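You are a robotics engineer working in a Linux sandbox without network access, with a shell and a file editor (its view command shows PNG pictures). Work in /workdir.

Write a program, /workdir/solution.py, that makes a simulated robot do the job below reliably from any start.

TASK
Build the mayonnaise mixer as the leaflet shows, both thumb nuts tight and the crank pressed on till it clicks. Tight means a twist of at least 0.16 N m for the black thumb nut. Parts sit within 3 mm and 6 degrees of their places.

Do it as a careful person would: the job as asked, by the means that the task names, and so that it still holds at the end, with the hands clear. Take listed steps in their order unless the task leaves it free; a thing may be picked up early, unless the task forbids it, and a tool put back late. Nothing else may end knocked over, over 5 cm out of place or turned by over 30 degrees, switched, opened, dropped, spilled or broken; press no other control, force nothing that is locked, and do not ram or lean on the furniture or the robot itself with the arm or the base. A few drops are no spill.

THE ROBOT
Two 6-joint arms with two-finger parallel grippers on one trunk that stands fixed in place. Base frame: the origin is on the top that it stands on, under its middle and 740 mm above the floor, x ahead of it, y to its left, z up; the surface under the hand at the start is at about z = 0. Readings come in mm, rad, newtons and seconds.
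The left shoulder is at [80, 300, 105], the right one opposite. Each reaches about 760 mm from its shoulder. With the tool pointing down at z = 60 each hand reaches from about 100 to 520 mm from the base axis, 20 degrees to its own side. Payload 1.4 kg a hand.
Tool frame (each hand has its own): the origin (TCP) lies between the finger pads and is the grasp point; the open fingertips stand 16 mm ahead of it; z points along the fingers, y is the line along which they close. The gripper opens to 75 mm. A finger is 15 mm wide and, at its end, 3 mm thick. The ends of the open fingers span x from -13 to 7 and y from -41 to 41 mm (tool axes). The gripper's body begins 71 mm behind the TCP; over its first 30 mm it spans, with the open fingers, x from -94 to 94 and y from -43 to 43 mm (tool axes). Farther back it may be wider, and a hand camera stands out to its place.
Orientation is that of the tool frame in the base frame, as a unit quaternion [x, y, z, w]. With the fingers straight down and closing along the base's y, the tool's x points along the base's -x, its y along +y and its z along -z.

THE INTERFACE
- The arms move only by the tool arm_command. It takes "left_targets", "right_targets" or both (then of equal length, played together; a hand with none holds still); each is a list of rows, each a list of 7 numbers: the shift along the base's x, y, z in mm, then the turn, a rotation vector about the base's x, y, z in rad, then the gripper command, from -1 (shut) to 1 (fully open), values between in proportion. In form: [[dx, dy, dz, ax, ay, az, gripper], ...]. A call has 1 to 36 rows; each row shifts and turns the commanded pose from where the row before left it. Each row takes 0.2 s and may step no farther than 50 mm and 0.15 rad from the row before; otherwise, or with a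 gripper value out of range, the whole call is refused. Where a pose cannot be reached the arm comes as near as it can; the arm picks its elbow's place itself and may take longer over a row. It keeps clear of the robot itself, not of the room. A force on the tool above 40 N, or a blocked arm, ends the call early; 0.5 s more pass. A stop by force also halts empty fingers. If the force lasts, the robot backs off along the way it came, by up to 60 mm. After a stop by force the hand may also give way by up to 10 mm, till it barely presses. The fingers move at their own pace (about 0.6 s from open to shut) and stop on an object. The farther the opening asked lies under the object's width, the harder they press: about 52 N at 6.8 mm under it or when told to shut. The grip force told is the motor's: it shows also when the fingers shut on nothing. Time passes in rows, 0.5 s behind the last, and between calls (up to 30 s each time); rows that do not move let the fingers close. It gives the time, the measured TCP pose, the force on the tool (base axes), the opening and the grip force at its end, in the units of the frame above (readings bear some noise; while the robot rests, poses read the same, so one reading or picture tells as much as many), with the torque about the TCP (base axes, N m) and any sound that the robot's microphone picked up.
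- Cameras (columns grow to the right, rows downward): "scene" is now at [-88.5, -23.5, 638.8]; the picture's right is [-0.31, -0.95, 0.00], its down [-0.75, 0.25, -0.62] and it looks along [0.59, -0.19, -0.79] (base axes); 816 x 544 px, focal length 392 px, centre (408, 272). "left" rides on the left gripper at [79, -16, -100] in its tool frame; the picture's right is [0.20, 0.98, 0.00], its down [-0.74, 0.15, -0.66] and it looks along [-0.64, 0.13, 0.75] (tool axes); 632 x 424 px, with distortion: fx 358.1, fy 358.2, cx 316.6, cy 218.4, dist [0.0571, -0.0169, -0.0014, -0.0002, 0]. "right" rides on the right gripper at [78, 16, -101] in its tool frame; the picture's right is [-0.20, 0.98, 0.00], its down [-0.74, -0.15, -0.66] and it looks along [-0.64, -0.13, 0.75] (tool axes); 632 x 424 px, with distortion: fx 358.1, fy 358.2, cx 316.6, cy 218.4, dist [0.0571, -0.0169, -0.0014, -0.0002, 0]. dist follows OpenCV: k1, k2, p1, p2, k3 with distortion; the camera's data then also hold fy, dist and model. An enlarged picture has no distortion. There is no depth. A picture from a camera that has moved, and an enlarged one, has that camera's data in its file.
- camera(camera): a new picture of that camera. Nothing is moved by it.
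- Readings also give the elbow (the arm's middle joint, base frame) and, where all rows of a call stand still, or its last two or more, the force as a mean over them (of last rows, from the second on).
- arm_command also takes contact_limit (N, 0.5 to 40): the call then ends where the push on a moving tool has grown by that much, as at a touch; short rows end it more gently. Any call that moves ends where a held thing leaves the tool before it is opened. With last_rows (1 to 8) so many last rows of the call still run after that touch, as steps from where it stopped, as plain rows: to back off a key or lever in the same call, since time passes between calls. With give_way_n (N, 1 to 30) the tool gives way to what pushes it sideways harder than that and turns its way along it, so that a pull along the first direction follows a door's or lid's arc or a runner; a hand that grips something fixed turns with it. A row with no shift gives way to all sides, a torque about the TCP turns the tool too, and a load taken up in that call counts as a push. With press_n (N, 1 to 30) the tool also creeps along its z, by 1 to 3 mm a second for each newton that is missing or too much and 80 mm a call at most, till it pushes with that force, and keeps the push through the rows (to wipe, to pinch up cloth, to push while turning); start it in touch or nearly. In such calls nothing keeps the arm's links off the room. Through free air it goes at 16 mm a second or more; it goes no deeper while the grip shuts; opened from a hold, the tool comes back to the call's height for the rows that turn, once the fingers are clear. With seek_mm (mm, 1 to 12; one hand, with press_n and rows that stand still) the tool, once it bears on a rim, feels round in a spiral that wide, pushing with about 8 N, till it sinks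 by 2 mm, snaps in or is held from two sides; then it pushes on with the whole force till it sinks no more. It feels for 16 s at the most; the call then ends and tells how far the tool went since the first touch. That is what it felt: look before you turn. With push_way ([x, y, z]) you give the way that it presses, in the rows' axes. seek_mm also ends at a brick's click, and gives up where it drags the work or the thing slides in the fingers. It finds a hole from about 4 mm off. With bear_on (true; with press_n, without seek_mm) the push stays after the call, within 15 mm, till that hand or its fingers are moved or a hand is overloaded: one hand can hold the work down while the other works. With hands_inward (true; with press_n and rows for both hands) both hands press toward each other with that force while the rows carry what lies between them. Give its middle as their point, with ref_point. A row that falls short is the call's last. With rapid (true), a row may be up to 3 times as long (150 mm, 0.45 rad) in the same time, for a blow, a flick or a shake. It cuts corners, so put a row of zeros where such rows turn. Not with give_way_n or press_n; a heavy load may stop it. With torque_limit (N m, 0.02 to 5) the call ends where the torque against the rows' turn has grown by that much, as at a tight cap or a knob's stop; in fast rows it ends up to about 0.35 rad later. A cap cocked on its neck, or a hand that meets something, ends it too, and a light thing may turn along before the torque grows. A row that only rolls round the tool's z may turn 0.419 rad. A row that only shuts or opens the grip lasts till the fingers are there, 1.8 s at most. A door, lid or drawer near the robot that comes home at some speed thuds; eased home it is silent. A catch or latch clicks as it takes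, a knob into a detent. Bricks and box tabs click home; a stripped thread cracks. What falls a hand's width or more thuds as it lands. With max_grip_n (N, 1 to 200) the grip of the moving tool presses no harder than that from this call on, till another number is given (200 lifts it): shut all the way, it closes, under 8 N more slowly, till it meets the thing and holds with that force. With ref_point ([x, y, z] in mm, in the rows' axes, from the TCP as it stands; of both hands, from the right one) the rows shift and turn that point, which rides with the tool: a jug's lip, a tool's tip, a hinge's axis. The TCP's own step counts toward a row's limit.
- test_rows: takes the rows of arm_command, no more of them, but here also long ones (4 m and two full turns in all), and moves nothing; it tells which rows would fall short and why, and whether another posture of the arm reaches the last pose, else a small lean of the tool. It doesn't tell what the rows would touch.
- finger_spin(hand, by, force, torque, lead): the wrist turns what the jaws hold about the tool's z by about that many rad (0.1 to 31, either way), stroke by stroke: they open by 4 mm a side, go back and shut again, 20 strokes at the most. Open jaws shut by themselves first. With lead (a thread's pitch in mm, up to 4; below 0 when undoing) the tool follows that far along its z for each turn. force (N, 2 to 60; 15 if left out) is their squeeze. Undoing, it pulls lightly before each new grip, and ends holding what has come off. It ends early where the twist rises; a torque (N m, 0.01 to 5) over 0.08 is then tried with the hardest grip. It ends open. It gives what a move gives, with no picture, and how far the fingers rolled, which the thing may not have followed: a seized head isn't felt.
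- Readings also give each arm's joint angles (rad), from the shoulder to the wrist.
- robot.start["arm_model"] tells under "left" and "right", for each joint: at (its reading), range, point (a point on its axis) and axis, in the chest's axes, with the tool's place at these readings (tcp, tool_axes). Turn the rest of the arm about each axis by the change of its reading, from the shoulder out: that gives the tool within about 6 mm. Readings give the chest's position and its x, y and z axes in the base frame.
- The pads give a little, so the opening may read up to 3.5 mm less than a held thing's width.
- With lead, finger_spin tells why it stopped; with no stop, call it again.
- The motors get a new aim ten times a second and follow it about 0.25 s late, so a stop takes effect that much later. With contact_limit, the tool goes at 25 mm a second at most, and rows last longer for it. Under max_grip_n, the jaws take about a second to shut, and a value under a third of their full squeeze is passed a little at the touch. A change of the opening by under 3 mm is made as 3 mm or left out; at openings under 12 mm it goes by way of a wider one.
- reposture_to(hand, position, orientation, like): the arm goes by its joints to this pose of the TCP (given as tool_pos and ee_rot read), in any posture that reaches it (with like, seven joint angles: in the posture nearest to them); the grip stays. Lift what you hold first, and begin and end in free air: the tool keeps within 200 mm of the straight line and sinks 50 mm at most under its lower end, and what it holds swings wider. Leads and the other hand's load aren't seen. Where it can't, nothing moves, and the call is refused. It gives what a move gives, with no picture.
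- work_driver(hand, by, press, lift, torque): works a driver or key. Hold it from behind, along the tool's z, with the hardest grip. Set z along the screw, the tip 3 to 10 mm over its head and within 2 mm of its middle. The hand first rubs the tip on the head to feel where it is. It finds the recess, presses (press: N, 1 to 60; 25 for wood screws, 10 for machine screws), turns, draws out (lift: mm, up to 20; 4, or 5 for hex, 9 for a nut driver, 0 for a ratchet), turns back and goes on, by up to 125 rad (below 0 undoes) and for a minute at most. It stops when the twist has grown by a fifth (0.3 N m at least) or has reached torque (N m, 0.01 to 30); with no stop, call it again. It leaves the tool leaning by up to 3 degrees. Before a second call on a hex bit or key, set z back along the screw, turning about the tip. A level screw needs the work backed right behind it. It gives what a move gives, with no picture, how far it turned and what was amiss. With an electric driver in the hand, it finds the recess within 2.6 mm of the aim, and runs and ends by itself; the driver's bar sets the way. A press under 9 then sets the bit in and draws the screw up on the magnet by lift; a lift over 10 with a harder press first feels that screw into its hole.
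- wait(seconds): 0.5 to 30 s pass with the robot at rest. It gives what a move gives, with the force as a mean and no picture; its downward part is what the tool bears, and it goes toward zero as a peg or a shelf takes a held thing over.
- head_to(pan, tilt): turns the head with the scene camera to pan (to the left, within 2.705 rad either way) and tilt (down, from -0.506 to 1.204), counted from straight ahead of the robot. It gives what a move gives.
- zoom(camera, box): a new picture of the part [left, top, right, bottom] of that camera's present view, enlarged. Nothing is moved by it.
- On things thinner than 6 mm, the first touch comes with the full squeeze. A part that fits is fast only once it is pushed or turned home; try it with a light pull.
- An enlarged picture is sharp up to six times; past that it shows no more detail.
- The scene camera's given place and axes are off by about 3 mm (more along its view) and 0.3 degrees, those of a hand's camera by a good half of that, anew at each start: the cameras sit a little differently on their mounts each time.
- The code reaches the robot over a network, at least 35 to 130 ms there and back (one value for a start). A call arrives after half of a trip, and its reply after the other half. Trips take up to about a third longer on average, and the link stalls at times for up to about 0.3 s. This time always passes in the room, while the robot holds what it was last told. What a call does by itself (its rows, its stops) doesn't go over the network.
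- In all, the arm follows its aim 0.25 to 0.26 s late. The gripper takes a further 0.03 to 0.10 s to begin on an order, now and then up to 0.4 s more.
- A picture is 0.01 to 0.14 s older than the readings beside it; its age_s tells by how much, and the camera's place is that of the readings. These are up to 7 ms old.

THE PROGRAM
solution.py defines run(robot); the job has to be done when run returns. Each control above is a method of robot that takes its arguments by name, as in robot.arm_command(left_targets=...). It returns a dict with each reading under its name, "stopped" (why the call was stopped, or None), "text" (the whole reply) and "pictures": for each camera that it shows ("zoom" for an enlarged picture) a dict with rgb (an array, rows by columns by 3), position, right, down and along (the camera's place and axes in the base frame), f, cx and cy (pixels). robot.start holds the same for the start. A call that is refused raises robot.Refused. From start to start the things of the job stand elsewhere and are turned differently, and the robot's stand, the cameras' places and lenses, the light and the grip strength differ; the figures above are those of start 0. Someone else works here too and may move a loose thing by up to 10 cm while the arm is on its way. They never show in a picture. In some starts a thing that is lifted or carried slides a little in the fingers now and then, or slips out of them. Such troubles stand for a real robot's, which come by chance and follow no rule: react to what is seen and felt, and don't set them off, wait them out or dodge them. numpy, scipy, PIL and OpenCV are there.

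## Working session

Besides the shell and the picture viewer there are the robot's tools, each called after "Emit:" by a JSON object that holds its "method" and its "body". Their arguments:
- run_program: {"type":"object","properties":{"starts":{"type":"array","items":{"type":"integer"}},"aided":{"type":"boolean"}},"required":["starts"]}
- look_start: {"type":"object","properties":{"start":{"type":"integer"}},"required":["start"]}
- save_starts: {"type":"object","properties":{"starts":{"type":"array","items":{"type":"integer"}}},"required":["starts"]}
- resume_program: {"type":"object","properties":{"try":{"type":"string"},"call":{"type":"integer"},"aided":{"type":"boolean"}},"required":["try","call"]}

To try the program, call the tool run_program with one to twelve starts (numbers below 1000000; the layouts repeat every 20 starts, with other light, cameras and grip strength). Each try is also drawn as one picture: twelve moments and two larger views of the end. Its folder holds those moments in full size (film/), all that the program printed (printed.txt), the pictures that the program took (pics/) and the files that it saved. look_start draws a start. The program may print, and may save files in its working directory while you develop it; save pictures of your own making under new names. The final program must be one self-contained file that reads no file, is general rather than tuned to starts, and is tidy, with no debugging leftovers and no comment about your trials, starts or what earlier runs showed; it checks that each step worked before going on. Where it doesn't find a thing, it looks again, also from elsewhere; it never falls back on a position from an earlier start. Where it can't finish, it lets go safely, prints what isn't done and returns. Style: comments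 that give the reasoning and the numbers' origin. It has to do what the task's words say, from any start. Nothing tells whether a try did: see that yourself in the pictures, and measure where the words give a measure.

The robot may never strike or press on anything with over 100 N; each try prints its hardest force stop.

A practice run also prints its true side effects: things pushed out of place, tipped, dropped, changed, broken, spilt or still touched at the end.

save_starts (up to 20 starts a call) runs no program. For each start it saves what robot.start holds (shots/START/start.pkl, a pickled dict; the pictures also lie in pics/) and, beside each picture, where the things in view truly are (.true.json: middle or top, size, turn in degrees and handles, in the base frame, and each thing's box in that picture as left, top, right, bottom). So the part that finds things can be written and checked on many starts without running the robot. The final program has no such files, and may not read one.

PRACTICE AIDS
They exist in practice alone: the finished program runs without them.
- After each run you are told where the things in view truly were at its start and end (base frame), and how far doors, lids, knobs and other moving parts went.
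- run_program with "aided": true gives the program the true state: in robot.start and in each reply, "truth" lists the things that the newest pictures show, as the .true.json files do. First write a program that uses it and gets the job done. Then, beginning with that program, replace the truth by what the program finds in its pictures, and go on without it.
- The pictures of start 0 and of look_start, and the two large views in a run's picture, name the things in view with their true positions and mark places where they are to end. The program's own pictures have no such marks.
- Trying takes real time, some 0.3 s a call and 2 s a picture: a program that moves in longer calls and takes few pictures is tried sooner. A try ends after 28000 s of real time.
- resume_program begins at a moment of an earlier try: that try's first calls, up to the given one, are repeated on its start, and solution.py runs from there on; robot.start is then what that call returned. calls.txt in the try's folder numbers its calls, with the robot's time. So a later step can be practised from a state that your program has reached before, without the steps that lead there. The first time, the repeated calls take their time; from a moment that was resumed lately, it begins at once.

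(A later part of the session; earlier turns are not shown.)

Emit:
{"method": "run_program", "body": {"starts": [412,413,414,415,416,417,418,419,420,421,422,423]}}

```text
start 412: the program ran to its end; ended at 1741 s after 844 calls; force stops 0; side effects: none; picture: runs/036_start412/film.png
truly, at the start (base frame, mm): mixer jar middle [488.0, 15.0, 65.0], turned -89.0 degrees; mixer bridge middle [499.0, -231.0, 26.0], turned -93.0 degrees; wire beater middle [360.0, -76.0, 76.0], turned 98.0 degrees; small gear middle [270.0, -415.0, 19.0], turned -90.0 degrees; wire beater middle [293.0, -5.0, 76.0], turned 71.0 degrees; small gear middle [281.0, -517.0, 19.0], turned -155.0 degrees; large gear middle [366.0, -485.0, 41.0], turned -162.0 degrees; gear strap middle [425.0, -245.0, 23.0], turned -90.0 degrees; oil funnel middle [500.0, -555.0, 49.0], turned -90.0 degrees; drip pin middle [500.0, -480.0, 50.0], turned -90.0 degrees; black thumb nut middle [216.0, -404.0, 13.0], turned 99.0 degrees; black thumb nut middle [362.0, -405.0, 20.0], turned -79.0 degrees; mixer crank middle [424.0, -391.0, 23.0], turned -161.0 degrees; red napkin middle [481.0, 226.0, 18.0], its own corners [[499.0, 219.0, 8.0], [533.0, 145.0, 10.0], [459.0, 111.0, 1.0], [379.0, 328.0, 1.0]], 33% lying open; blue peg tin middle [270.0, 290.0, 15.0], turned -90.0 degrees; clothes peg middle [260.0, 195.0, 6.0], turned -90.0 degrees
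truly, at the end (base frame, mm): mixer jar middle [305.0, -234.0, 79.0], turned -96.0 degrees; mixer bridge middle [295.0, -256.0, 154.0], turned -90.0 degrees; wire beater middle [306.0, -216.0, 104.0], turned 73.0 degrees; small gear middle [306.0, -216.0, 159.0], turned -17.0 degrees; wire beater middle [305.0, -255.0, 104.0], turned 34.0 degrees; small gear middle [305.0, -255.0, 159.0], turned -88.0 degrees; large gear middle [305.0, -303.0, 180.0], turned -134.0 degrees; gear strap middle [305.0, -254.0, 171.0], turned -90.0 degrees; oil funnel middle [268.0, -236.0, 178.0], turned -46.0 degrees; drip pin middle [268.0, -235.0, 203.0], turned -60.0 degrees; black thumb nut middle [305.0, -160.0, 182.0], turned 86.0 degrees; black thumb nut middle [305.0, -350.0, 182.0], turned 40.0 degrees; mixer crank middle [306.0, -322.0, 215.0], turned -90.0 degrees; red napkin middle [481.0, 226.0, 18.0], its own corners [[499.0, 219.0, 8.0], [533.0, 145.0, 10.0], [459.0, 111.0, 1.0], [379.0, 328.0, 1.0]], 33% lying open; blue peg tin middle [270.0, 290.0, 15.0], turned -90.0 degrees; clothes peg middle [260.0, 195.0, 6.0], turned -90.0 degrees
The left thumb nut took a twist of 0.35 N m.
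The right thumb nut took a twist of 0.35 N m.
The mixer is built.

start 413: the simulator could not run this start; take another

start 414: the program did not end by itself; ended at 9 s after 15 calls; force stops 0; side effects: none; picture: runs/036_start414/film.png
truly, at the start (base frame, mm): mixer jar middle [440.0, 23.0, 65.0], turned 127.0 degrees; mixer bridge middle [499.0, -245.0, 26.0], turned -90.0 degrees; wire beater middle [323.0, 21.0, 76.0], turned 163.0 degrees; small gear middle [200.0, -450.0, 7.0], turned -160.0 degrees; wire beater middle [290.0, -40.0, 76.0], turned -90.0 degrees; small gear middle [279.0, -539.0, 19.0], turned -14.0 degrees; large gear middle [350.0, -440.0, 41.0], turned -90.0 degrees; gear strap middle [425.0, -245.0, 23.0], turned -90.0 degrees; oil funnel middle [406.0, -556.0, 49.0], turned -9.0 degrees; drip pin middle [500.0, -480.0, 50.0], turned -90.0 degrees; black thumb nut middle [258.0, -604.0, 12.0], turned -120.0 degrees; black thumb nut middle [328.0, -501.0, 20.0], turned 89.0 degrees; mixer crank middle [444.0, -408.0, 23.0], turned -113.0 degrees; red napkin middle [481.0, 226.0, 18.0], its own corners [[499.0, 219.0, 8.0], [533.0, 145.0, 10.0], [459.0, 111.0, 1.0], [379.0, 328.0, 1.0]], 33% lying open; blue peg tin middle [270.0, 290.0, 15.0], turned -90.0 degrees; clothes peg middle [260.0, 195.0, 6.0], turned -90.0 degrees
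truly, at the end (base frame, mm): mixer jar middle [440.0, 23.0, 65.0], turned 127.0 degrees; mixer bridge middle [499.0, -245.0, 26.0], turned -90.0 degrees; wire beater middle [323.0, 21.0, 76.0], turned 163.0 degrees; small gear middle [200.0, -450.0, 7.0], turned -160.0 degrees; wire beater middle [290.0, -40.0, 76.0], turned -90.0 degrees; small gear middle [279.0, -539.0, 19.0], turned -14.0 degrees; large gear middle [350.0, -440.0, 41.0], turned -90.0 degrees; gear strap middle [425.0, -245.0, 23.0], turned -90.0 degrees; oil funnel middle [406.0, -556.0, 49.0], turned -9.0 degrees; drip pin middle [500.0, -480.0, 50.0], turned -90.0 degrees; black thumb nut middle [258.0, -604.0, 12.0], turned -120.0 degrees; black thumb nut middle [328.0, -501.0, 20.0], turned 89.0 degrees; mixer crank middle [444.0, -408.0, 23.0], turned -113.0 degrees; red napkin middle [481.0, 226.0, 18.0], its own corners [[499.0, 219.0, 8.0], [533.0, 145.0, 10.0], [459.0, 111.0, 1.0], [379.0, 328.0, 1.0]], 33% lying open; blue peg tin middle [270.0, 290.0, 15.0], turned -90.0 degrees; clothes peg middle [260.0, 195.0, 6.0], turned -90.0 degrees

start 415: the program ran to its end; ended at 1755 s after 893 calls; force stops 0; side effects: none; picture: runs/036_start415/film.png
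truly, at the start (base frame, mm): mixer jar middle [415.0, -4.0, 65.0], turned -67.0 degrees; mixer bridge middle [499.0, -245.0, 26.0], turned -90.0 degrees; wire beater middle [290.0, 40.0, 76.0], turned -90.0 degrees; small gear middle [211.0, -424.0, 14.0], turned 71.0 degrees; wire beater middle [290.0, -40.0, 76.0], turned -90.0 degrees; small gear middle [264.0, -541.0, 19.0], turned -113.0 degrees; large gear middle [393.0, -435.0, 41.0], turned 79.0 degrees; gear strap middle [425.0, -245.0, 23.0], turned -90.0 degrees; oil funnel middle [513.0, -557.0, 49.0], turned -36.0 degrees; drip pin middle [500.0, -480.0, 50.0], turned -90.0 degrees; black thumb nut middle [272.0, -604.0, 12.0], turned -122.0 degrees; black thumb nut middle [337.0, -522.0, 20.0], turned 124.0 degrees; mixer crank middle [404.0, -514.0, 23.0], turned -20.0 degrees; red napkin middle [481.0, 226.0, 18.0], its own corners [[499.0, 219.0, 8.0], [533.0, 145.0, 10.0], [459.0, 111.0, 1.0], [379.0, 328.0, 1.0]], 33% lying open; blue peg tin middle [270.0, 290.0, 15.0], turned -90.0 degrees; clothes peg middle [260.0, 195.0, 6.0], turned -90.0 degrees
truly, at the end (base frame, mm): mixer jar middle [306.0, -236.0, 79.0], turned -48.0 degrees; mixer bridge middle [294.0, -255.0, 154.0], turned -90.0 degrees; wire beater middle [305.0, -216.0, 104.0], turned -136.0 degrees; small gear middle [306.0, -216.0, 159.0], turned 22.0 degrees; wire beater middle [305.0, -254.0, 104.0], turned -119.0 degrees; small gear middle [305.0, -255.0, 159.0], turned -45.0 degrees; large gear middle [304.0, -303.0, 180.0], turned 78.0 degrees; gear strap middle [305.0, -254.0, 171.0], turned -90.0 degrees; oil funnel middle [267.0, -235.0, 178.0], turned 9.0 degrees; drip pin middle [266.0, -234.0, 203.0], turned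 -59.0 degrees; black thumb nut middle [305.0, -350.0, 182.0], turned 113.0 degrees; black thumb nut middle [305.0, -160.0, 182.0], turned 3.0 degrees; mixer crank middle [305.0, -322.0, 215.0], turned -90.0 degrees; red napkin middle [481.0, 226.0, 18.0], its own corners [[499.0, 219.0, 8.0], [533.0, 145.0, 10.0], [459.0, 111.0, 1.0], [379.0, 328.0, 1.0]], 33% lying open; blue peg tin middle [270.0, 290.0, 15.0], turned -90.0 degrees; clothes peg middle [260.0, 195.0, 6.0], turned -90.0 degrees
left small gear: the left small gear isn't where it was
left small gear: the fingers didn't close on the left small gear as they should
The left thumb nut took a twist of 0.31 N m.
The right thumb nut took a twist of 0.31 N m.
The mixer is built.

start 416: the simulator could not run this start; take another

start 417: the program ran to its end; ended at 2030 s after 990 calls; force stops 0; side effects: none; picture: runs/036_start417/film.png
truly, at the start (base frame, mm): mixer jar middle [403.0, -42.0, 65.0], turned -48.0 degrees; mixer bridge middle [499.0, -245.0, 26.0], turned -90.0 degrees; wire beater middle [290.0, 40.0, 76.0], turned -90.0 degrees; small gear middle [247.0, -429.0, 19.0], turned 52.0 degrees; wire beater middle [290.0, -40.0, 76.0], turned -90.0 degrees; small gear middle [258.0, -518.0, 19.0], turned -160.0 degrees; large gear middle [409.0, -430.0, 41.0], turned 167.0 degrees; gear strap middle [425.0, -245.0, 23.0], turned -90.0 degrees; oil funnel middle [500.0, -555.0, 49.0], turned -90.0 degrees; drip pin middle [500.0, -480.0, 50.0], turned -90.0 degrees; black thumb nut middle [191.0, -422.0, 8.0], turned 72.0 degrees; black thumb nut middle [334.0, -524.0, 20.0], turned 109.0 degrees; mixer crank middle [413.0, -513.0, 23.0], turned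 86.0 degrees; red napkin middle [481.0, 226.0, 18.0], its own corners [[499.0, 219.0, 8.0], [533.0, 145.0, 10.0], [459.0, 111.0, 1.0], [379.0, 328.0, 1.0]], 33% lying open; blue peg tin middle [270.0, 290.0, 15.0], turned -90.0 degrees; clothes peg middle [260.0, 195.0, 6.0], turned -90.0 degrees
truly, at the end (base frame, mm): mixer jar middle [305.0, -234.0, 79.0], turned -4.0 degrees; mixer bridge middle [295.0, -255.0, 154.0], turned -90.0 degrees; wire beater middle [306.0, -216.0, 104.0], turned -136.0 degrees; small gear middle [306.0, -216.0, 159.0], turned 114.0 degrees; wire beater middle [305.0, -254.0, 104.0], turned -119.0 degrees; small gear middle [305.0, -254.0, 159.0], turned -103.0 degrees; large gear middle [306.0, -303.0, 180.0], turned 160.0 degrees; gear strap middle [305.0, -255.0, 171.0], turned -90.0 degrees; oil funnel middle [268.0, -236.0, 178.0], turned -43.0 degrees; drip pin middle [266.0, -235.0, 203.0], turned -61.0 degrees; black thumb nut middle [305.0, -350.0, 182.0], turned -79.0 degrees; black thumb nut middle [305.0, -160.0, 182.0], turned -19.0 degrees; mixer crank middle [306.0, -322.0, 215.0], turned -91.0 degrees; red napkin middle [481.0, 226.0, 18.0], its own corners [[499.0, 219.0, 8.0], [533.0, 145.0, 10.0], [459.0, 111.0, 1.0], [379.0, 328.0, 1.0]], 33% lying open; blue peg tin middle [270.0, 290.0, 15.0], turned -90.0 degrees; clothes peg middle [260.0, 195.0, 6.0], turned -90.0 degrees
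The left thumb nut took a twist of 0.37 N m.
The right thumb nut took a twist of 0.33 N m.
crank: the right arm was stopped: stopped in row 6 (right hand): the held thing left the tool; the commanded pose is now the measured one
crank: the fingers didn't close on the crank as they should
crank: the right arm fell short
The mixer is built.

start 418: the program ran to its end; ended at 1721 s after 868 calls; force stops 0; side effects: none; picture: runs/036_start418/film.png
truly, at the start (base frame, mm): mixer jar middle [520.0, 37.0, 65.0], turned -80.0 degrees; mixer bridge middle [499.0, -245.0, 26.0], turned -90.0 degrees; wire beater middle [365.0, 28.0, 76.0], turned 60.0 degrees; small gear middle [204.0, -447.0, 7.0], turned 155.0 degrees; wire beater middle [290.0, -40.0, 76.0], turned -90.0 degrees; small gear middle [279.0, -465.0, 19.0], turned 178.0 degrees; large gear middle [369.0, -454.0, 41.0], turned 158.0 degrees; gear strap middle [425.0, -245.0, 23.0], turned -90.0 degrees; oil funnel middle [500.0, -555.0, 49.0], turned -90.0 degrees; drip pin middle [500.0, -480.0, 50.0], turned -90.0 degrees; black thumb nut middle [310.0, -572.0, 20.0], turned 100.0 degrees; black thumb nut middle [414.0, -561.0, 20.0], turned -163.0 degrees; mixer crank middle [459.0, -453.0, 23.0], turned 75.0 degrees; red napkin middle [481.0, 226.0, 18.0], its own corners [[499.0, 219.0, 8.0], [533.0, 145.0, 10.0], [459.0, 111.0, 1.0], [379.0, 328.0, 1.0]], 33% lying open; blue peg tin middle [270.0, 290.0, 15.0], turned -90.0 degrees; clothes peg middle [260.0, 195.0, 6.0], turned -90.0 degrees
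truly, at the end (base frame, mm): mixer jar middle [307.0, -235.0, 79.0], turned -115.0 degrees; mixer bridge middle [295.0, -255.0, 154.0], turned -90.0 degrees; wire beater middle [306.0, -216.0, 104.0], turned 32.0 degrees; small gear middle [306.0, -216.0, 159.0], turned -117.0 degrees; wire beater middle [305.0, -255.0, 104.0], turned -118.0 degrees; small gear middle [305.0, -255.0, 159.0], turned -131.0 degrees; large gear middle [305.0, -303.0, 180.0], turned 180.0 degrees; gear strap middle [306.0, -255.0, 171.0], turned -90.0 degrees; oil funnel middle [267.0, -235.0, 178.0], turned -45.0 degrees; drip pin middle [267.0, -236.0, 203.0], turned -60.0 degrees; black thumb nut middle [305.0, -350.0, 182.0], turned -66.0 degrees; black thumb nut middle [305.0, -160.0, 182.0], turned 57.0 degrees; mixer crank middle [305.0, -322.0, 215.0], turned -91.0 degrees; red napkin middle [481.0, 226.0, 18.0], its own corners [[499.0, 219.0, 8.0], [533.0, 145.0, 10.0], [459.0, 111.0, 1.0], [379.0, 328.0, 1.0]], 33% lying open; blue peg tin middle [270.0, 290.0, 15.0], turned -90.0 degrees; clothes peg middle [260.0, 195.0, 6.0], turned -90.0 degrees
The left thumb nut took a twist of 0.35 N m.
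The right thumb nut took a twist of 0.35 N m.
The mixer is built.

start 419: the program ran to its end; ended at 1833 s after 899 calls; force stops 0; side effects: none; picture: runs/036_start419/film.png
truly, at the start (base frame, mm): mixer jar middle [392.0, 8.0, 65.0], turned -2.0 degrees; mixer bridge middle [499.0, -245.0, 26.0], turned -90.0 degrees; wire beater middle [290.0, 40.0, 76.0], turned -90.0 degrees; small gear middle [239.0, -412.0, 19.0], turned 125.0 degrees; wire beater middle [461.0, -83.0, 76.0], turned -178.0 degrees; small gear middle [183.0, -447.0, 7.0], turned 176.0 degrees; large gear middle [355.0, -489.0, 41.0], turned -136.0 degrees; gear strap middle [425.0, -245.0, 23.0], turned -90.0 degrees; oil funnel middle [442.0, -498.0, 49.0], turned -171.0 degrees; drip pin middle [500.0, -480.0, 50.0], turned -90.0 degrees; black thumb nut middle [277.0, -534.0, 20.0], turned 69.0 degrees; black thumb nut middle [335.0, -555.0, 20.0], turned -90.0 degrees; mixer crank middle [456.0, -428.0, 23.0], turned -35.0 degrees; red napkin middle [481.0, 226.0, 18.0], its own corners [[499.0, 219.0, 8.0], [533.0, 145.0, 10.0], [459.0, 111.0, 1.0], [379.0, 328.0, 1.0]], 33% lying open; blue peg tin middle [270.0, 290.0, 15.0], turned -90.0 degrees; clothes peg middle [260.0, 195.0, 6.0], turned -90.0 degrees
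truly, at the end (base frame, mm): mixer jar middle [306.0, -235.0, 79.0], turned -35.0 degrees; mixer bridge middle [295.0, -255.0, 154.0], turned -90.0 degrees; wire beater middle [305.0, -254.0, 104.0], turned -134.0 degrees; small gear middle [306.0, -217.0, 159.0], turned -175.0 degrees; wire beater middle [306.0, -217.0, 104.0], turned 177.0 degrees; small gear middle [305.0, -254.0, 159.0], turned -87.0 degrees; large gear middle [305.0, -303.0, 180.0], turned -107.0 degrees; gear strap middle [306.0, -255.0, 171.0], turned -90.0 degrees; oil funnel middle [268.0, -236.0, 178.0], turned -125.0 degrees; drip pin middle [268.0, -236.0, 203.0], turned -59.0 degrees; black thumb nut middle [305.0, -350.0, 182.0], turned -97.0 degrees; black thumb nut middle [305.0, -160.0, 182.0], turned 149.0 degrees; mixer crank middle [305.0, -322.0, 215.0], turned -91.0 degrees; red napkin middle [481.0, 226.0, 18.0], its own corners [[499.0, 219.0, 8.0], [533.0, 145.0, 10.0], [459.0, 111.0, 1.0], [379.0, 328.0, 1.0]], 33% lying open; blue peg tin middle [270.0, 290.0, 15.0], turned -90.0 degrees; clothes peg middle [260.0, 195.0, 6.0], turned -90.0 degrees
The left thumb nut took a twist of 0.35 N m.
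The right thumb nut took a twist of 0.34 N m.
crank: the crank isn't where it was
The mixer is built.

start 420: the program ran to its end; ended at 1746 s after 901 calls; force stops 0; side effects: none; picture: runs/036_start420/film.png
truly, at the start (base frame, mm): mixer jar middle [424.0, -22.0, 65.0], turned 27.0 degrees; mixer bridge middle [499.0, -245.0, 26.0], turned -90.0 degrees; wire beater middle [290.0, 40.0, 76.0], turned -90.0 degrees; small gear middle [285.0, -541.0, 19.0], turned -51.0 degrees; wire beater middle [368.0, 41.0, 29.0], turned -43.0 degrees; small gear middle [180.0, -378.0, 7.0], turned -60.0 degrees; large gear middle [396.0, -432.0, 41.0], turned 38.0 degrees; gear strap middle [425.0, -245.0, 23.0], turned -90.0 degrees; oil funnel middle [384.0, -549.0, 49.0], turned 66.0 degrees; drip pin middle [500.0, -480.0, 50.0], turned -90.0 degrees; black thumb nut middle [277.0, -605.0, 13.0], turned 117.0 degrees; black thumb nut middle [447.0, -517.0, 20.0], turned -174.0 degrees; mixer crank middle [517.0, -407.0, 23.0], turned 12.0 degrees; red napkin middle [481.0, 226.0, 18.0], its own corners [[499.0, 219.0, 8.0], [533.0, 145.0, 10.0], [459.0, 111.0, 1.0], [379.0, 328.0, 1.0]], 33% lying open; blue peg tin middle [270.0, 290.0, 15.0], turned -90.0 degrees; clothes peg middle [260.0, 195.0, 6.0], turned -90.0 degrees
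truly, at the end (base frame, mm): mixer jar middle [305.0, -236.0, 79.0], turned 49.0 degrees; mixer bridge middle [294.0, -255.0, 154.0], turned -90.0 degrees; wire beater middle [305.0, -216.0, 104.0], turned -136.0 degrees; small gear middle [305.0, -254.0, 159.0], turned 13.0 degrees; wire beater middle [305.0, -254.0, 104.0], turned -122.0 degrees; small gear middle [305.0, -215.0, 159.0], turned 30.0 degrees; large gear middle [305.0, -302.0, 180.0], turned 32.0 degrees; gear strap middle [305.0, -254.0, 171.0], turned -90.0 degrees; oil funnel middle [268.0, -235.0, 178.0], turned 125.0 degrees; drip pin middle [268.0, -235.0, 203.0], turned -60.0 degrees; black thumb nut middle [305.0, -350.0, 182.0], turned -28.0 degrees; black thumb nut middle [305.0, -160.0, 182.0], turned 83.0 degrees; mixer crank middle [304.0, -321.0, 215.0], turned -91.0 degrees; red napkin middle [481.0, 226.0, 18.0], its own corners [[499.0, 219.0, 8.0], [533.0, 145.0, 10.0], [459.0, 111.0, 1.0], [379.0, 328.0, 1.0]], 33% lying open; blue peg tin middle [270.0, 290.0, 15.0], turned -90.0 degrees; clothes peg middle [260.0, 195.0, 6.0], turned -90.0 degrees
The left thumb nut took a twist of 0.32 N m.
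The right thumb nut took a twist of 0.38 N m.
The mixer is built.

start 421: the program ran to its end; ended at 2041 s after 1002 calls; force stops 0; side effects: none; picture: runs/036_start421/film.png
truly, at the start (base frame, mm): mixer jar middle [530.0, 31.0, 65.0], turned 97.0 degrees; mixer bridge middle [499.0, -245.0, 26.0], turned -90.0 degrees; wire beater middle [369.0, 5.0, 76.0], turned 94.0 degrees; small gear middle [270.0, -415.0, 19.0], turned -90.0 degrees; wire beater middle [412.0, -95.0, 76.0], turned 10.0 degrees; small gear middle [208.0, -450.0, 13.0], turned 110.0 degrees; large gear middle [350.0, -440.0, 41.0], turned -90.0 degrees; gear strap middle [425.0, -245.0, 23.0], turned -90.0 degrees; oil funnel middle [446.0, -522.0, 49.0], turned 116.0 degrees; drip pin middle [500.0, -480.0, 50.0], turned -90.0 degrees; black thumb nut middle [264.0, -528.0, 20.0], turned -54.0 degrees; black thumb nut middle [330.0, -520.0, 20.0], turned -103.0 degrees; mixer crank middle [435.0, -423.0, 23.0], turned 157.0 degrees; red napkin middle [481.0, 226.0, 18.0], its own corners [[499.0, 219.0, 8.0], [533.0, 145.0, 10.0], [459.0, 111.0, 1.0], [379.0, 328.0, 1.0]], 33% lying open; blue peg tin middle [270.0, 290.0, 15.0], turned -90.0 degrees; clothes peg middle [260.0, 195.0, 6.0], turned -90.0 degrees
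truly, at the end (base frame, mm): mixer jar middle [306.0, -234.0, 79.0], turned 72.0 degrees; mixer bridge middle [295.0, -255.0, 154.0], turned -90.0 degrees; wire beater middle [305.0, -217.0, 104.0], turned 61.0 degrees; small gear middle [305.0, -254.0, 159.0], turned -58.0 degrees; wire beater middle [305.0, -254.0, 104.0], turned 16.0 degrees; small gear middle [305.0, -217.0, 159.0], turned -144.0 degrees; large gear middle [305.0, -303.0, 180.0], turned -66.0 degrees; gear strap middle [306.0, -254.0, 171.0], turned -90.0 degrees; oil funnel middle [267.0, -236.0, 178.0], turned 158.0 degrees; drip pin middle [268.0, -236.0, 203.0], turned -62.0 degrees; black thumb nut middle [305.0, -350.0, 182.0], turned 140.0 degrees; black thumb nut middle [305.0, -160.0, 182.0], turned 132.0 degrees; mixer crank middle [305.0, -322.0, 215.0], turned -90.0 degrees; red napkin middle [481.0, 226.0, 18.0], its own corners [[499.0, 219.0, 8.0], [533.0, 145.0, 10.0], [459.0, 111.0, 1.0], [379.0, 328.0, 1.0]], 33% lying open; blue peg tin middle [270.0, 290.0, 15.0], turned -90.0 degrees; clothes peg middle [260.0, 195.0, 6.0], turned -90.0 degrees
jar: the jar is 3.1 mm and 0 degrees off its place
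bridge: the right arm was stopped: stopped in row 7 (right hand): the held thing left the tool; the commanded pose is now the measured one
large gear: the large gear isn't where it was
The left thumb nut took a twist of 0.38 N m.
The right thumb nut took a twist of 0.35 N m.
The mixer is built.

start 422: the simulator could not run this start; take another

start 423: the program ran to its end; ended at 1655 s after 850 calls; force stops 0; side effects: none; picture: runs/036_start423/film.png
truly, at the start (base frame, mm): mixer jar middle [424.0, 21.0, 65.0], turned -70.0 degrees; mixer bridge middle [499.0, -245.0, 26.0], turned -90.0 degrees; wire beater middle [290.0, 40.0, 76.0], turned -90.0 degrees; small gear middle [193.0, -406.0, 7.0], turned -84.0 degrees; wire beater middle [485.0, -96.0, 76.0], turned 31.0 degrees; small gear middle [271.0, -445.0, 19.0], turned 40.0 degrees; large gear middle [497.0, -410.0, 41.0], turned 131.0 degrees; gear strap middle [425.0, -245.0, 23.0], turned -90.0 degrees; oil funnel middle [435.0, -518.0, 49.0], turned 32.0 degrees; drip pin middle [500.0, -480.0, 50.0], turned -90.0 degrees; black thumb nut middle [207.0, -458.0, 8.0], turned -129.0 degrees; black thumb nut middle [410.0, -451.0, 20.0], turned 111.0 degrees; mixer crank middle [339.0, -489.0, 23.0], turned -76.0 degrees; red napkin middle [481.0, 226.0, 18.0], its own corners [[499.0, 219.0, 8.0], [533.0, 145.0, 10.0], [459.0, 111.0, 1.0], [379.0, 328.0, 1.0]], 33% lying open; blue peg tin middle [270.0, 290.0, 15.0], turned -90.0 degrees; clothes peg middle [260.0, 195.0, 6.0], turned -90.0 degrees
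truly, at the end (base frame, mm): mixer jar middle [306.0, -235.0, 79.0], turned -109.0 degrees; mixer bridge middle [294.0, -255.0, 154.0], turned -90.0 degrees; wire beater middle [306.0, -216.0, 104.0], turned -137.0 degrees; small gear middle [306.0, -215.0, 159.0], turned 13.0 degrees; wire beater middle [305.0, -255.0, 104.0], turned 32.0 degrees; small gear middle [305.0, -255.0, 159.0], turned 98.0 degrees; large gear middle [304.0, -303.0, 180.0], turned 153.0 degrees; gear strap middle [305.0, -255.0, 171.0], turned -90.0 degrees; oil funnel middle [267.0, -235.0, 178.0], turned 77.0 degrees; drip pin middle [267.0, -235.0, 203.0], turned -61.0 degrees; black thumb nut middle [305.0, -350.0, 182.0], turned 37.0 degrees; black thumb nut middle [305.0, -160.0, 182.0], turned -61.0 degrees; mixer crank middle [304.0, -321.0, 215.0], turned -91.0 degrees; red napkin middle [481.0, 226.0, 18.0], its own corners [[499.0, 219.0, 8.0], [533.0, 145.0, 10.0], [459.0, 111.0, 1.0], [379.0, 328.0, 1.0]], 33% lying open; blue peg tin middle [270.0, 290.0, 15.0], turned -90.0 degrees; clothes peg middle [260.0, 195.0, 6.0], turned -90.0 degrees
The left thumb nut took a twist of 0.39 N m.
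The right thumb nut took a twist of 0.36 N m.
The mixer is built.
```

```bash
cd /workdir; ls -la --time-style=full-iso runs/036_start41[346] runs/036_start422 2>&1 | head -50; cat runs/036_start414/printed.txt; cat runs/036_start414/calls.txt; free -m; cat /sys/fs/cgroup/memory.max /sys/fs/cgroup/memory.peak /sys/fs/cgroup/memory.events 2>/dev/null; dmesg 2>/dev/null | tail -5; df -h /workdir /tmp | cat
```

```text
runs/036_start413:
total 148
drwxr-xr-x   4 agent agent   4096 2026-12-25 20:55:50.658774124 +0000 .
drwxr-xr-x 111 agent agent   4096 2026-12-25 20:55:50.138774102 +0000 ..
drwxr-xr-x   2 agent agent   4096 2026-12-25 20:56:10.310774952 +0000 .link
drwxr-xr-x   2 agent agent   4096 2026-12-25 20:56:10.293330820 +0000 pics
-rw-r--r--   1 agent agent      0 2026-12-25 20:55:50.510774117 +0000 printed.txt
-rw-r--r--   1 agent agent 133295 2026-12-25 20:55:50.158774103 +0000 solution.py

runs/036_start414:
total 1144
drwxr-xr-x   4 agent agent    4096 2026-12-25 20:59:43.734783954 +0000 .
drwxr-xr-x 111 agent agent    4096 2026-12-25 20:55:50.138774102 +0000 ..
-rw-r--r--   1 agent agent     213 1970-01-01 00:00:00.000000000 +0000 calls.txt
drwxr-xr-x   2 agent agent    4096 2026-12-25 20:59:43.570783947 +0000 film
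-rw-r--r--   1 agent agent 1013601 1970-01-01 00:00:00.000000000 +0000 film.png
drwxr-xr-x   2 agent agent    4096 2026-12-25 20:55:33.713536427 +0000 pics
-rw-r--r--   1 agent agent       0 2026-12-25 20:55:16.983690230 +0000 printed.txt
-rw-r--r--   1 agent agent  133295 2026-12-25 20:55:16.667918095 +0000 solution.py

runs/036_start416:
total 148
drwxr-xr-x   4 agent agent   4096 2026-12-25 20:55:47.046773971 +0000 .
drwxr-xr-x 111 agent agent   4096 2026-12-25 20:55:50.138774102 +0000 ..
drwxr-xr-x   2 agent agent   4096 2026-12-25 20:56:05.930147860 +0000 .link
drwxr-xr-x   2 agent agent   4096 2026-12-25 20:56:05.929272989 +0000 pics
-rw-r--r--   1 agent agent      0 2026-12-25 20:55:46.882773964 +0000 printed.txt
-rw-r--r--   1 agent agent 133295 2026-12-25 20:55:46.542493972 +0000 solution.py

runs/036_start422:
total 148
drwxr-xr-x   4 agent agent   4096 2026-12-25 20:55:44.254773853 +0000 .
drwxr-xr-x 111 agent agent   4096 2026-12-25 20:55:50.138774102 +0000 ..
drwxr-xr-x   2 agent agent   4096 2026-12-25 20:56:04.429027776 +0000 .link
drwxr-xr-x   2 agent agent   4096 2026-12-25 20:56:04.425231713 +0000 pics
-rw-r--r--   1 agent agent      0 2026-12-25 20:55:44.098773847 +0000 printed.txt
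-rw-r--r--   1 agent agent 133295 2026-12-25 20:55:43.768700189 +0000 solution.py
1 7.0 s arm_command
2 8.2 s head_to
3 8.3 s camera
4 8.4 s zoom
5 8.5 s zoom
6 8.6 s zoom
7 8.7 s zoom
8 8.8 s zoom
9 8.9 s zoom
10 9.0 s zoom
11 9.1 s zoom
12 9.2 s zoom
13 9.2 s zoom
14 9.3 s zoom
15 9.5 s zoom
               total        used        free      shared  buff/cache   available
Mem:            3984         376        3488          13         378        3608
Swap:              0           0           0
Filesystem      Size  Used Avail Use% Mounted on
/dev/vda        252G   13G   69G  16% /
/dev/vda        252G   13G   69G  16% /
```

```bash
cd /workdir; ls; wc -l dev/*.py solution.py; grep -n "def edge_maps" -A60 dev/p2_vision.py; cat /tmp/mem.py; cat /tmp/tsurvey.py; free -m
```

```text
dev
pics
runs
shots
solution.py
start0
states
    29 dev/build.py
    19 dev/dbg.py
    64 dev/devlog.py
    55 dev/ex.py
     1 dev/ex2.py
    10 dev/head.py
    28 dev/kin0.py
   103 dev/models_dev.py
   270 dev/p1_geom.py
   244 dev/p2_vision.py
   112 dev/p3_kin.py
   250 dev/p4_parts.py
   218 dev/p5_arm.py
   194 dev/p6_find.py
   397 dev/p7_bench.py
   368 dev/p8_plan.py
   520 dev/p9_job.py
    19 dev/run_dev.py
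    44 dev/run_drop.py
    11 dev/sheet.py
     8 dev/vc.py
    23 dev/vl.py
  2526 solution.py
  5513 total
76:    def edge_maps(self, shrink):
77-        """For each direction, how much an edge runs that way nearby. Clutter, which has edges of
78-        all directions, comes out as naught."""
79-        if shrink not in self.maps:
80-            small = cv2.resize(self.log, None, fx=1 / shrink, fy=1 / shrink, interpolation=cv2.INTER_AREA)
81-            gx, gy = (cv2.Scharr(small, -1, i, 1 - i) / 32 for i in (1, 0))
82-            xx, yy, xy = (gx * gx).sum(2), (gy * gy).sum(2), (gx * gy).sum(2)
83-            way = np.arctan2(2 * xy, xx - yy) / 2
84-            strength = (xx + yy) / (xx + yy + 0.04 ** 2)
85-            maps = np.array([cv2.GaussianBlur(cv2.dilate(strength * np.cos(way - k * np.pi / WAYS) ** 10,
86-                                                         np.ones((2, 2))), (0, 0), 0.7) for k in range(WAYS)])
87-            self.maps[shrink] = maps - maps.mean(0)
88-        return self.maps[shrink]
89-
90-
91-def hidden(points, eye, blockers):
92-    out = np.zeros(len(points), bool)
93-    for other in blockers:
94-        back = inv(other.T)
95-        out[~out] = other.shape.hides(apply(back, points[~out]), apply(back, eye), other.grow)
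96-    return out
97-
98-
99-def visible_edges(body, picture, blockers, spacing=3.0, border=3):
100-    """The points of the body's edges that this picture can show, some spacing pixels apart
101-    (in the body's frame), and their directions."""
102-    T, eye = body.T, picture.camera.T[:3, 3]
103-    edges = body.shape.edges(apply(inv(T), eye))
104-    points, directions = apply(T, edges[:, :3]), edges[:, 3:] @ T[:3, :3].T
105-    seen_length = norm(np.cross(directions, unit(points - eye)), axis=1)
106-    share = np.minimum(body.shape.pitch * seen_length / np.maximum(picture.pixel(points), 1e-3) / spacing, 1)
107-    keep = picture.shows(points, border) & (np.diff(np.floor(np.cumsum(share)), prepend=0) > 0)
108-    keep[keep] = ~hidden(points[keep], eye, [body] + [b for b in blockers if b is not body])
109-    return edges[keep]
110-
111-
112-class Match:
113-    """The edges found round one body's edges in one picture."""
114-
115-    def __init__(self, body, picture, blockers, reach):
116-        self.body, self.picture = body, picture
117-        self.edges = visible_edges(body, picture, blockers)
118-        if len(self.edges):
119-            points = apply(body.T, self.edges[:, :3])
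120-            self.uv = picture.project(points)
121-            self.normals = picture.normals(points, self.edges[:, 3:] @ body.T[:3, :3].T)
122-            self.offsets, self.strengths = picture.crossings(self.uv, self.normals, reach)
123-
124-    def misses(self, blur):
125-        """The points, how far (px) the likely edge lies from each, and how sure that is."""
126-        points = apply(self.body.T, self.edges[:, :3])
127-        miss = self.offsets - ((self.picture.project(points) - self.uv) * self.normals).sum(1)[:, None]
128-        weight = self.strengths * np.exp(-0.5 * (miss / blur) ** 2)
129-        total = weight.sum(1)
130-        return points, (weight * miss).sum(1) / (total + 1e-9), total / (total + 0.15)
131-
132-    def found(self):
133-        """How many of the points were found. A bar's flanks count little, as they would match wherever
134-        along them it is taken to be."""
135-        flank = self.body.shape.bar & (abs(self.edges[:, 3]) > 0.9)
136-        return np.average(self.misses(0.8)[2], weights=np.where(flank, 0.05, 1)) * len(self.edges)
import sys,resource,importlib.util,pickle,glob,json,time,numpy as np,cv2,tracemalloc
print('start',rss())
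sp=importlib.util.spec_from_file_location('s',sys.argv[1]); S=importlib.util.module_from_spec(sp); sp.loader.exec_module(S); print('import',rss())
class R: pass
r=R(); r.start=pickle.load(open('/workdir/shots/14/start.pkl','rb')); job=S.Job(r)
tiles=[]
for f in sorted(glob.glob('/workdir/runs/036_start414/pics/*zoom*.json')):
    d=json.load(open(f)); g=[x for x in glob.glob(f[:-5]+'.*') if not x.endswith('json')][0]; d['rgb']=cv2.imread(g)[...,::-1].copy(); tiles.append(d)
print(len(tiles),tiles[0].keys())
job.head.T=S.camera_pose(tiles[0]); pic=S.Picture(S.paste(tiles),job.head); print('picture',pic.size,rss())
t=time.time(); job.arm.read=S.PARK; job.arm.place_tool(); job.find_fixtures(pic); print('fixtures',len(job.fixtures),rss(),time.time()-t)
job.find_parts(pic); print('parts',[p.name for p in job.parts if not p.known],rss(),time.time()-t, {k:v.nbytes//2**20 for k,v in pic.maps.items()})
"""re-run find_parts on recorded surveys; compare with the truth"""
import sys; sys.path.insert(0,'/workdir/dev')
from vl import *
import io,contextlib,time,re
for run in sys.argv[1:]:
    d,allb,bodies,arms,pics=load(run,1)
    r=R(); r.start=pickle.load(open('/workdir/shots/0/start.pkl','rb')); b=Job(r)
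    for x in (b.board,b.stand,b.leaflet): x.T=d['bodies'][x.name]
    b.fixtures=[b.stand,b.foot,b.board,b.rack,b.leaflet,b.rests,b.room]; b.blockers=lambda:b.things()+arms
    o=io.StringIO(); t=time.time()
    with contextlib.redirect_stdout(o): b.find_parts(pics[0])
    tr=pickle.load(open(f'/workdir/runs/{run}/truth.pkl','rb')); T=[x for n in sorted(tr) if n<20 for x in tr[n]]
    errs={p.name:round(min(norm(middle_of(p)-x['centre']) for x in T if p.name.split()[-1] in x['name']),1) for p in b.parts if p.known}
    print(run[-3:],'%.0fs'%(time.time()-t),'missing',[p.name for p in b.parts if not p.known],'far',{k:float(v) for k,v in errs.items() if v>8},' '.join(re.sub(r'\s+',' ',l)[6:] for l in o.getvalue().splitlines() if 'gear' in l),flush=True)
               total        used        free      shared  buff/cache   available
Mem:            3984         340        3380          13         522        3644
Swap:              0           0           0
```

```bash
cd /workdir; cat dev/p6_find.py
```

```text
from p5_arm import *  #DEV


# ------------------------------------------------------------------ finding things in a picture

# Each colour against the board's grey, on the log scale: brightness, red less green, green less blue.
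TINTS = {"green": (-0.07, -0.28, 0.18), "brass": (-0.33, 0.26, 0.72), "red": (-0.2, 0.9, 0.03),
         "black": (-0.6, 0.03, -0.03), "cream": (0.35, 0.08, 0.07)}
SURE = 0.68         # a thing is there if it shows this much of what it should; clutter gives up to 0.6


def likeness(colours, grey, tint):
    """How well (0..1) these colours go with the tint; strong colours may stray farther."""
    r, g, b = np.moveaxis(colours - grey, -1, 0)
    light, warm, yellow = TINTS[tint]
    spread = 0.06 + 0.3 * np.hypot(warm, yellow)
    return np.exp(-0.5 * (((r + g + b) / 3 - light) ** 2 / 0.3 ** 2
                          + ((r - g - warm) ** 2 + (g - b - yellow) ** 2) / spread ** 2))


def paste(tiles):
    """One picture of the enlarged parts of one view."""
    centres = np.array([(tile["cx"], tile["cy"]) for tile in tiles])
    centre = centres.max(0)
    size = np.ceil(centre - centres.min(0)).astype(int) + tiles[0]["rgb"].shape[1::-1]
    rgb = np.zeros((size[1], size[0], 3), np.uint8)
    for tile, shift in zip(tiles, centre - centres):
        cv2.warpAffine(tile["rgb"], np.c_[np.eye(2), shift], tuple(size), rgb, cv2.INTER_LINEAR, cv2.BORDER_TRANSPARENT)
    return dict(tiles[0], rgb=rgb, cx=centre[0], cy=centre[1])


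def middle_of(body):
    return apply(body.T, body.shape.middle)


def lowest(shape, T):
    return apply(T, shape.skin)[:, 2].min()


def resting(shape, R, middle, level):
    """The pose with these axes whose middle is over that point and whose lowest point is at that level."""
    T = pose(np.r_[middle[:2], 0] - R @ shape.middle, R)
    return pose(Z * (level - lowest(shape, T))) @ T


def distinct(kind, found):
    """The poses out of these (score, pose), the best first, without those that are much like a better one."""
    seen = []
    for _, T in sorted(found, key=by_score, reverse=True):
        # Where its middle is, and where the ends of 30 mm long axes are; a round part has only one that matters.
        marks = np.r_[apply(T, kind.shape.middle), 30 * T[:3, 2], 30 * T[:3, 0] * (not kind.spins)]
        if not seen or norm(seen - marks, axis=1).min() > 12:
            seen.append(marks)
            yield T


class Search:
    """Looks for things in one picture, leaving out the edges of those that are known already."""

    def __init__(self, picture, known, grey=None):
        self.picture, self.known, self.grey, self.eye = picture, list(known), grey, picture.camera.T[:3, 3]
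        self.unexplained = np.ones(picture.size[::-1], np.uint8)
        self.cache = {}
        for body in known:
            self.explain(body)

    def explain(self, body):
        if body not in self.known:
            self.known.append(body)
        edges = visible_edges(body, self.picture, self.known, 1)
        for u, v in self.picture.project(apply(body.T, edges[:, :3])):
            cv2.circle(self.unexplained, (int(u), int(v)), 3, 0, -1)
        self.cache = {key: maps for key, maps in self.cache.items() if key[1]}

    def maps(self, shrink, tint=None):
        if (shrink, tint) not in self.cache:
            edges = self.picture.edge_maps(shrink)
            small = [cv2.resize(image, edges.shape[:0:-1], interpolation=cv2.INTER_AREA)
                     for image in (self.picture.log, self.unexplained.astype(np.float32))]
            self.cache[shrink, tint] = likeness(small[0], self.grey, tint)[None] if tint else edges * small[1]
        return self.cache[shrink, tint]

    def shrink(self, point, grain):
        return int(np.clip(round(grain / max(self.picture.pixel(point), 0.1)), 1, 12))

    def coloured(self, point, reach, tint):
        """Is there any of that colour within reach (mm) of the point?"""
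        u, v = self.picture.project(point) / 4
        r = reach / self.picture.pixel(point) / 4
        window = self.maps(4, tint)[0, max(int(v - r), 0):max(int(v + r), 0), max(int(u - r), 0):max(int(u + r), 0)]
        return (window > 0.5).sum() > 8

    def shifted(self, shape, T, reach, grain, tint=None):
        """The best place for the shape within reach (mm) of T, at the same height, and its score.
        grain is about the size (mm) of the smallest detail that counts."""
        picture, probe = self.picture, Body("", shape, T)
        middle = middle_of(probe)
        shrink = self.shrink(middle, grain)
        edges = visible_edges(probe, picture, [], 2.5 * shrink, -np.inf)
        if len(edges) < 12:
            return -1, T
        points, steps = apply(T, edges[:, :3]), int(reach / picture.pixel(middle) / shrink) + 1
        score = slide(self.maps(shrink), (picture.project(points) + 0.5) / shrink - 0.5,
                      way_of(picture.normals(points, edges[:, 3:] @ T[:3, :3].T)), steps)
        if tint:
            uv = (picture.project(apply(T, tint[1])) + 0.5) / shrink - 0.5
            score *= 0.3 + 0.7 * slide(self.maps(shrink, tint[0]), uv, np.zeros(len(uv), int), steps)
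        v, u = np.unravel_index(score.argmax(), score.shape)
        ray = picture.ray(picture.project(middle) + shrink * (np.array([u, v]) - steps))
        return score[v, u], pose(self.eye + ray * (middle[2] - self.eye[2]) / ray[2] - middle) @ T

    def tumbled(self, kind, middle, rng):
        """Scores and poses of a part that may lie anyhow within 8 degrees of view of this point.
        Axes are drawn at random; the best are bettered in random steps of 6 mm, and also turned over."""
        shape = kind.shape
        levers = np.array([norm(np.cross(shape.skin - shape.middle, axis), axis=1).max() for axis in (X, Y, Z)])

        def tried(R, middle, reach=25, coarse=1.3):
            score, T = self.shifted(shape, pose(middle - R @ shape.middle, R), reach, coarse * kind.grain, kind.tint)
            # Seen edge on, a part would match any long line, so the more of it shows, the more it counts.
            outline = cv2.convexHull(self.picture.project(apply(T, shape.skin)).astype(np.float32))
            return score * np.sqrt(cv2.contourArea(outline)) * self.picture.pixel(apply(T, shape.middle)), T

        # Half of the time a part lies about as it does on a flat top, and a long one hardly ever stands on end.
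        axes = [rot(Z * yaw) @ rot(Y * rng.normal(0, 0.1 if shape.bar else 0.4))
                @ rot(X * deg(rng.choice([rng.choice(sorted({*kind.down.values()})), rng.uniform(-180, 180)])))
                for yaw in rng.uniform(-np.pi, np.pi, 300 if kind.spins else 1000)]
        found = [tried(R, middle, 0.14 * norm(middle - self.eye), 2) for R in axes]
        for T in itertools.islice(distinct(kind, found), 5 if kind.spins else 10):
            score = 0
            for step in rng.normal(0, 6 / levers, (25, 3)):
                score, T = max((score, T), tried(T[:3, :3] @ rot(step), apply(T, shape.middle)), key=by_score)
            for flip in (0 * X, X, Y, Z)[:2 if kind.spins else 4]:
                yield tried(T[:3, :3] @ rot(np.pi * flip), apply(T, shape.middle))

    def best_shift(self, body, shifts):
        """The one of these shifts at which the body's edges lie best on the picture's."""
        picture, shrink = self.picture, self.shrink(middle_of(body), 2 * body.kind.grain)
        edges = visible_edges(body, picture, [], 2 * shrink, -np.inf)
        points, maps = apply(body.T, edges[:, :3]), self.maps(shrink)
        layers = way_of(picture.normals(points, edges[:, 3:] @ body.T[:3, :3].T))
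        u, v = ((picture.project(points + shifts[:, None]) + 0.5) // shrink).astype(int).transpose(2, 0, 1)
        inside = picture.shows(points + shifts[:, None], shrink + 1)
        return shifts[(inside * maps[layers, v * inside, u * inside]).sum(1).argmax()]

    def support(self, body):
        """The share of the body's edges that are in the picture and belong to nothing else. It is taken
        in the direction where it is worst, as one long line would match half of any thin thing."""
        match = Match(body, self.picture, self.known, 3)
        if len(match.edges) < 12:
            return 0
        fresh = self.picture.sample(self.unexplained, match.uv) > 0
        normals, sure = match.normals[fresh], match.misses(0.8)[2][fresh]
        share = eigvalsh((normals.T * sure) @ normals, normals.T @ normals + 2 * np.eye(2))[0]
        in_view = fresh.sum() / len(visible_edges(body, self.picture, [], border=-np.inf))
        tint = body.kind.tint
        colour = 1 if not tint else likeness(self.picture.sample(
            self.picture.log, self.picture.project(apply(body.T, tint[1]))), self.grey, tint[0]).mean()
        return share / body.kind.plain * min(1, 2 * in_view) * min(1, 0.5 + colour)


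def rests(kind, tilts):
    """The axes with which a part of that kind can lie at these tilts."""
    return [rot(Z * yaw) @ rot(X * deg(tilt)) for tilt in tilts
            for yaw in (kind.yaws if tilt % 180 == 0 or len(kind.yaws) > 3 else np.arange(48) * np.pi / 24)]


def line_up_teeth(part, pictures, blockers):
    """Turn a gear about its axis to where its teeth lie best on those in the pictures."""
    if part.kind.teeth:
        start, tried = part.local, []
        for yaw in np.arange(-3, 3) * np.pi / 3 / part.kind.teeth:
            part.local = start @ turn(Z * yaw)
            matches = [Match(part, picture, blockers, 3) for picture in pictures]
            tried.append((sum(m.found() for m in matches if len(m.edges)), -abs(yaw), yaw))
        part.local = start @ turn(Z * max(tried)[2])


def doubt_at_rest(part):
    """How unsure the pose of a loose part is: one that stands has no choice of height and tilt."""
    if abs(part.T[2, 2]) > 0.995:
        return loose(3, 0.7, z=0.4, yaw=4)
    return loose(3, 6 if part.kind.leans else 3, z=1, yaw=5)


def covered(part, eye, bodies):
    """The share of the part that these bodies hide from there."""
    return hidden(apply(part.T, part.shape.skin), eye, [body for body in bodies if body is not part]).mean()


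def overlap(a, b):
    """How deep (mm) two bodies reach into each other."""
    return max(-one.shape.distance(apply(inv(one.T) @ other.T, other.shape.skin)).min()
               for one, other in ((a, b), (b, a)))
```

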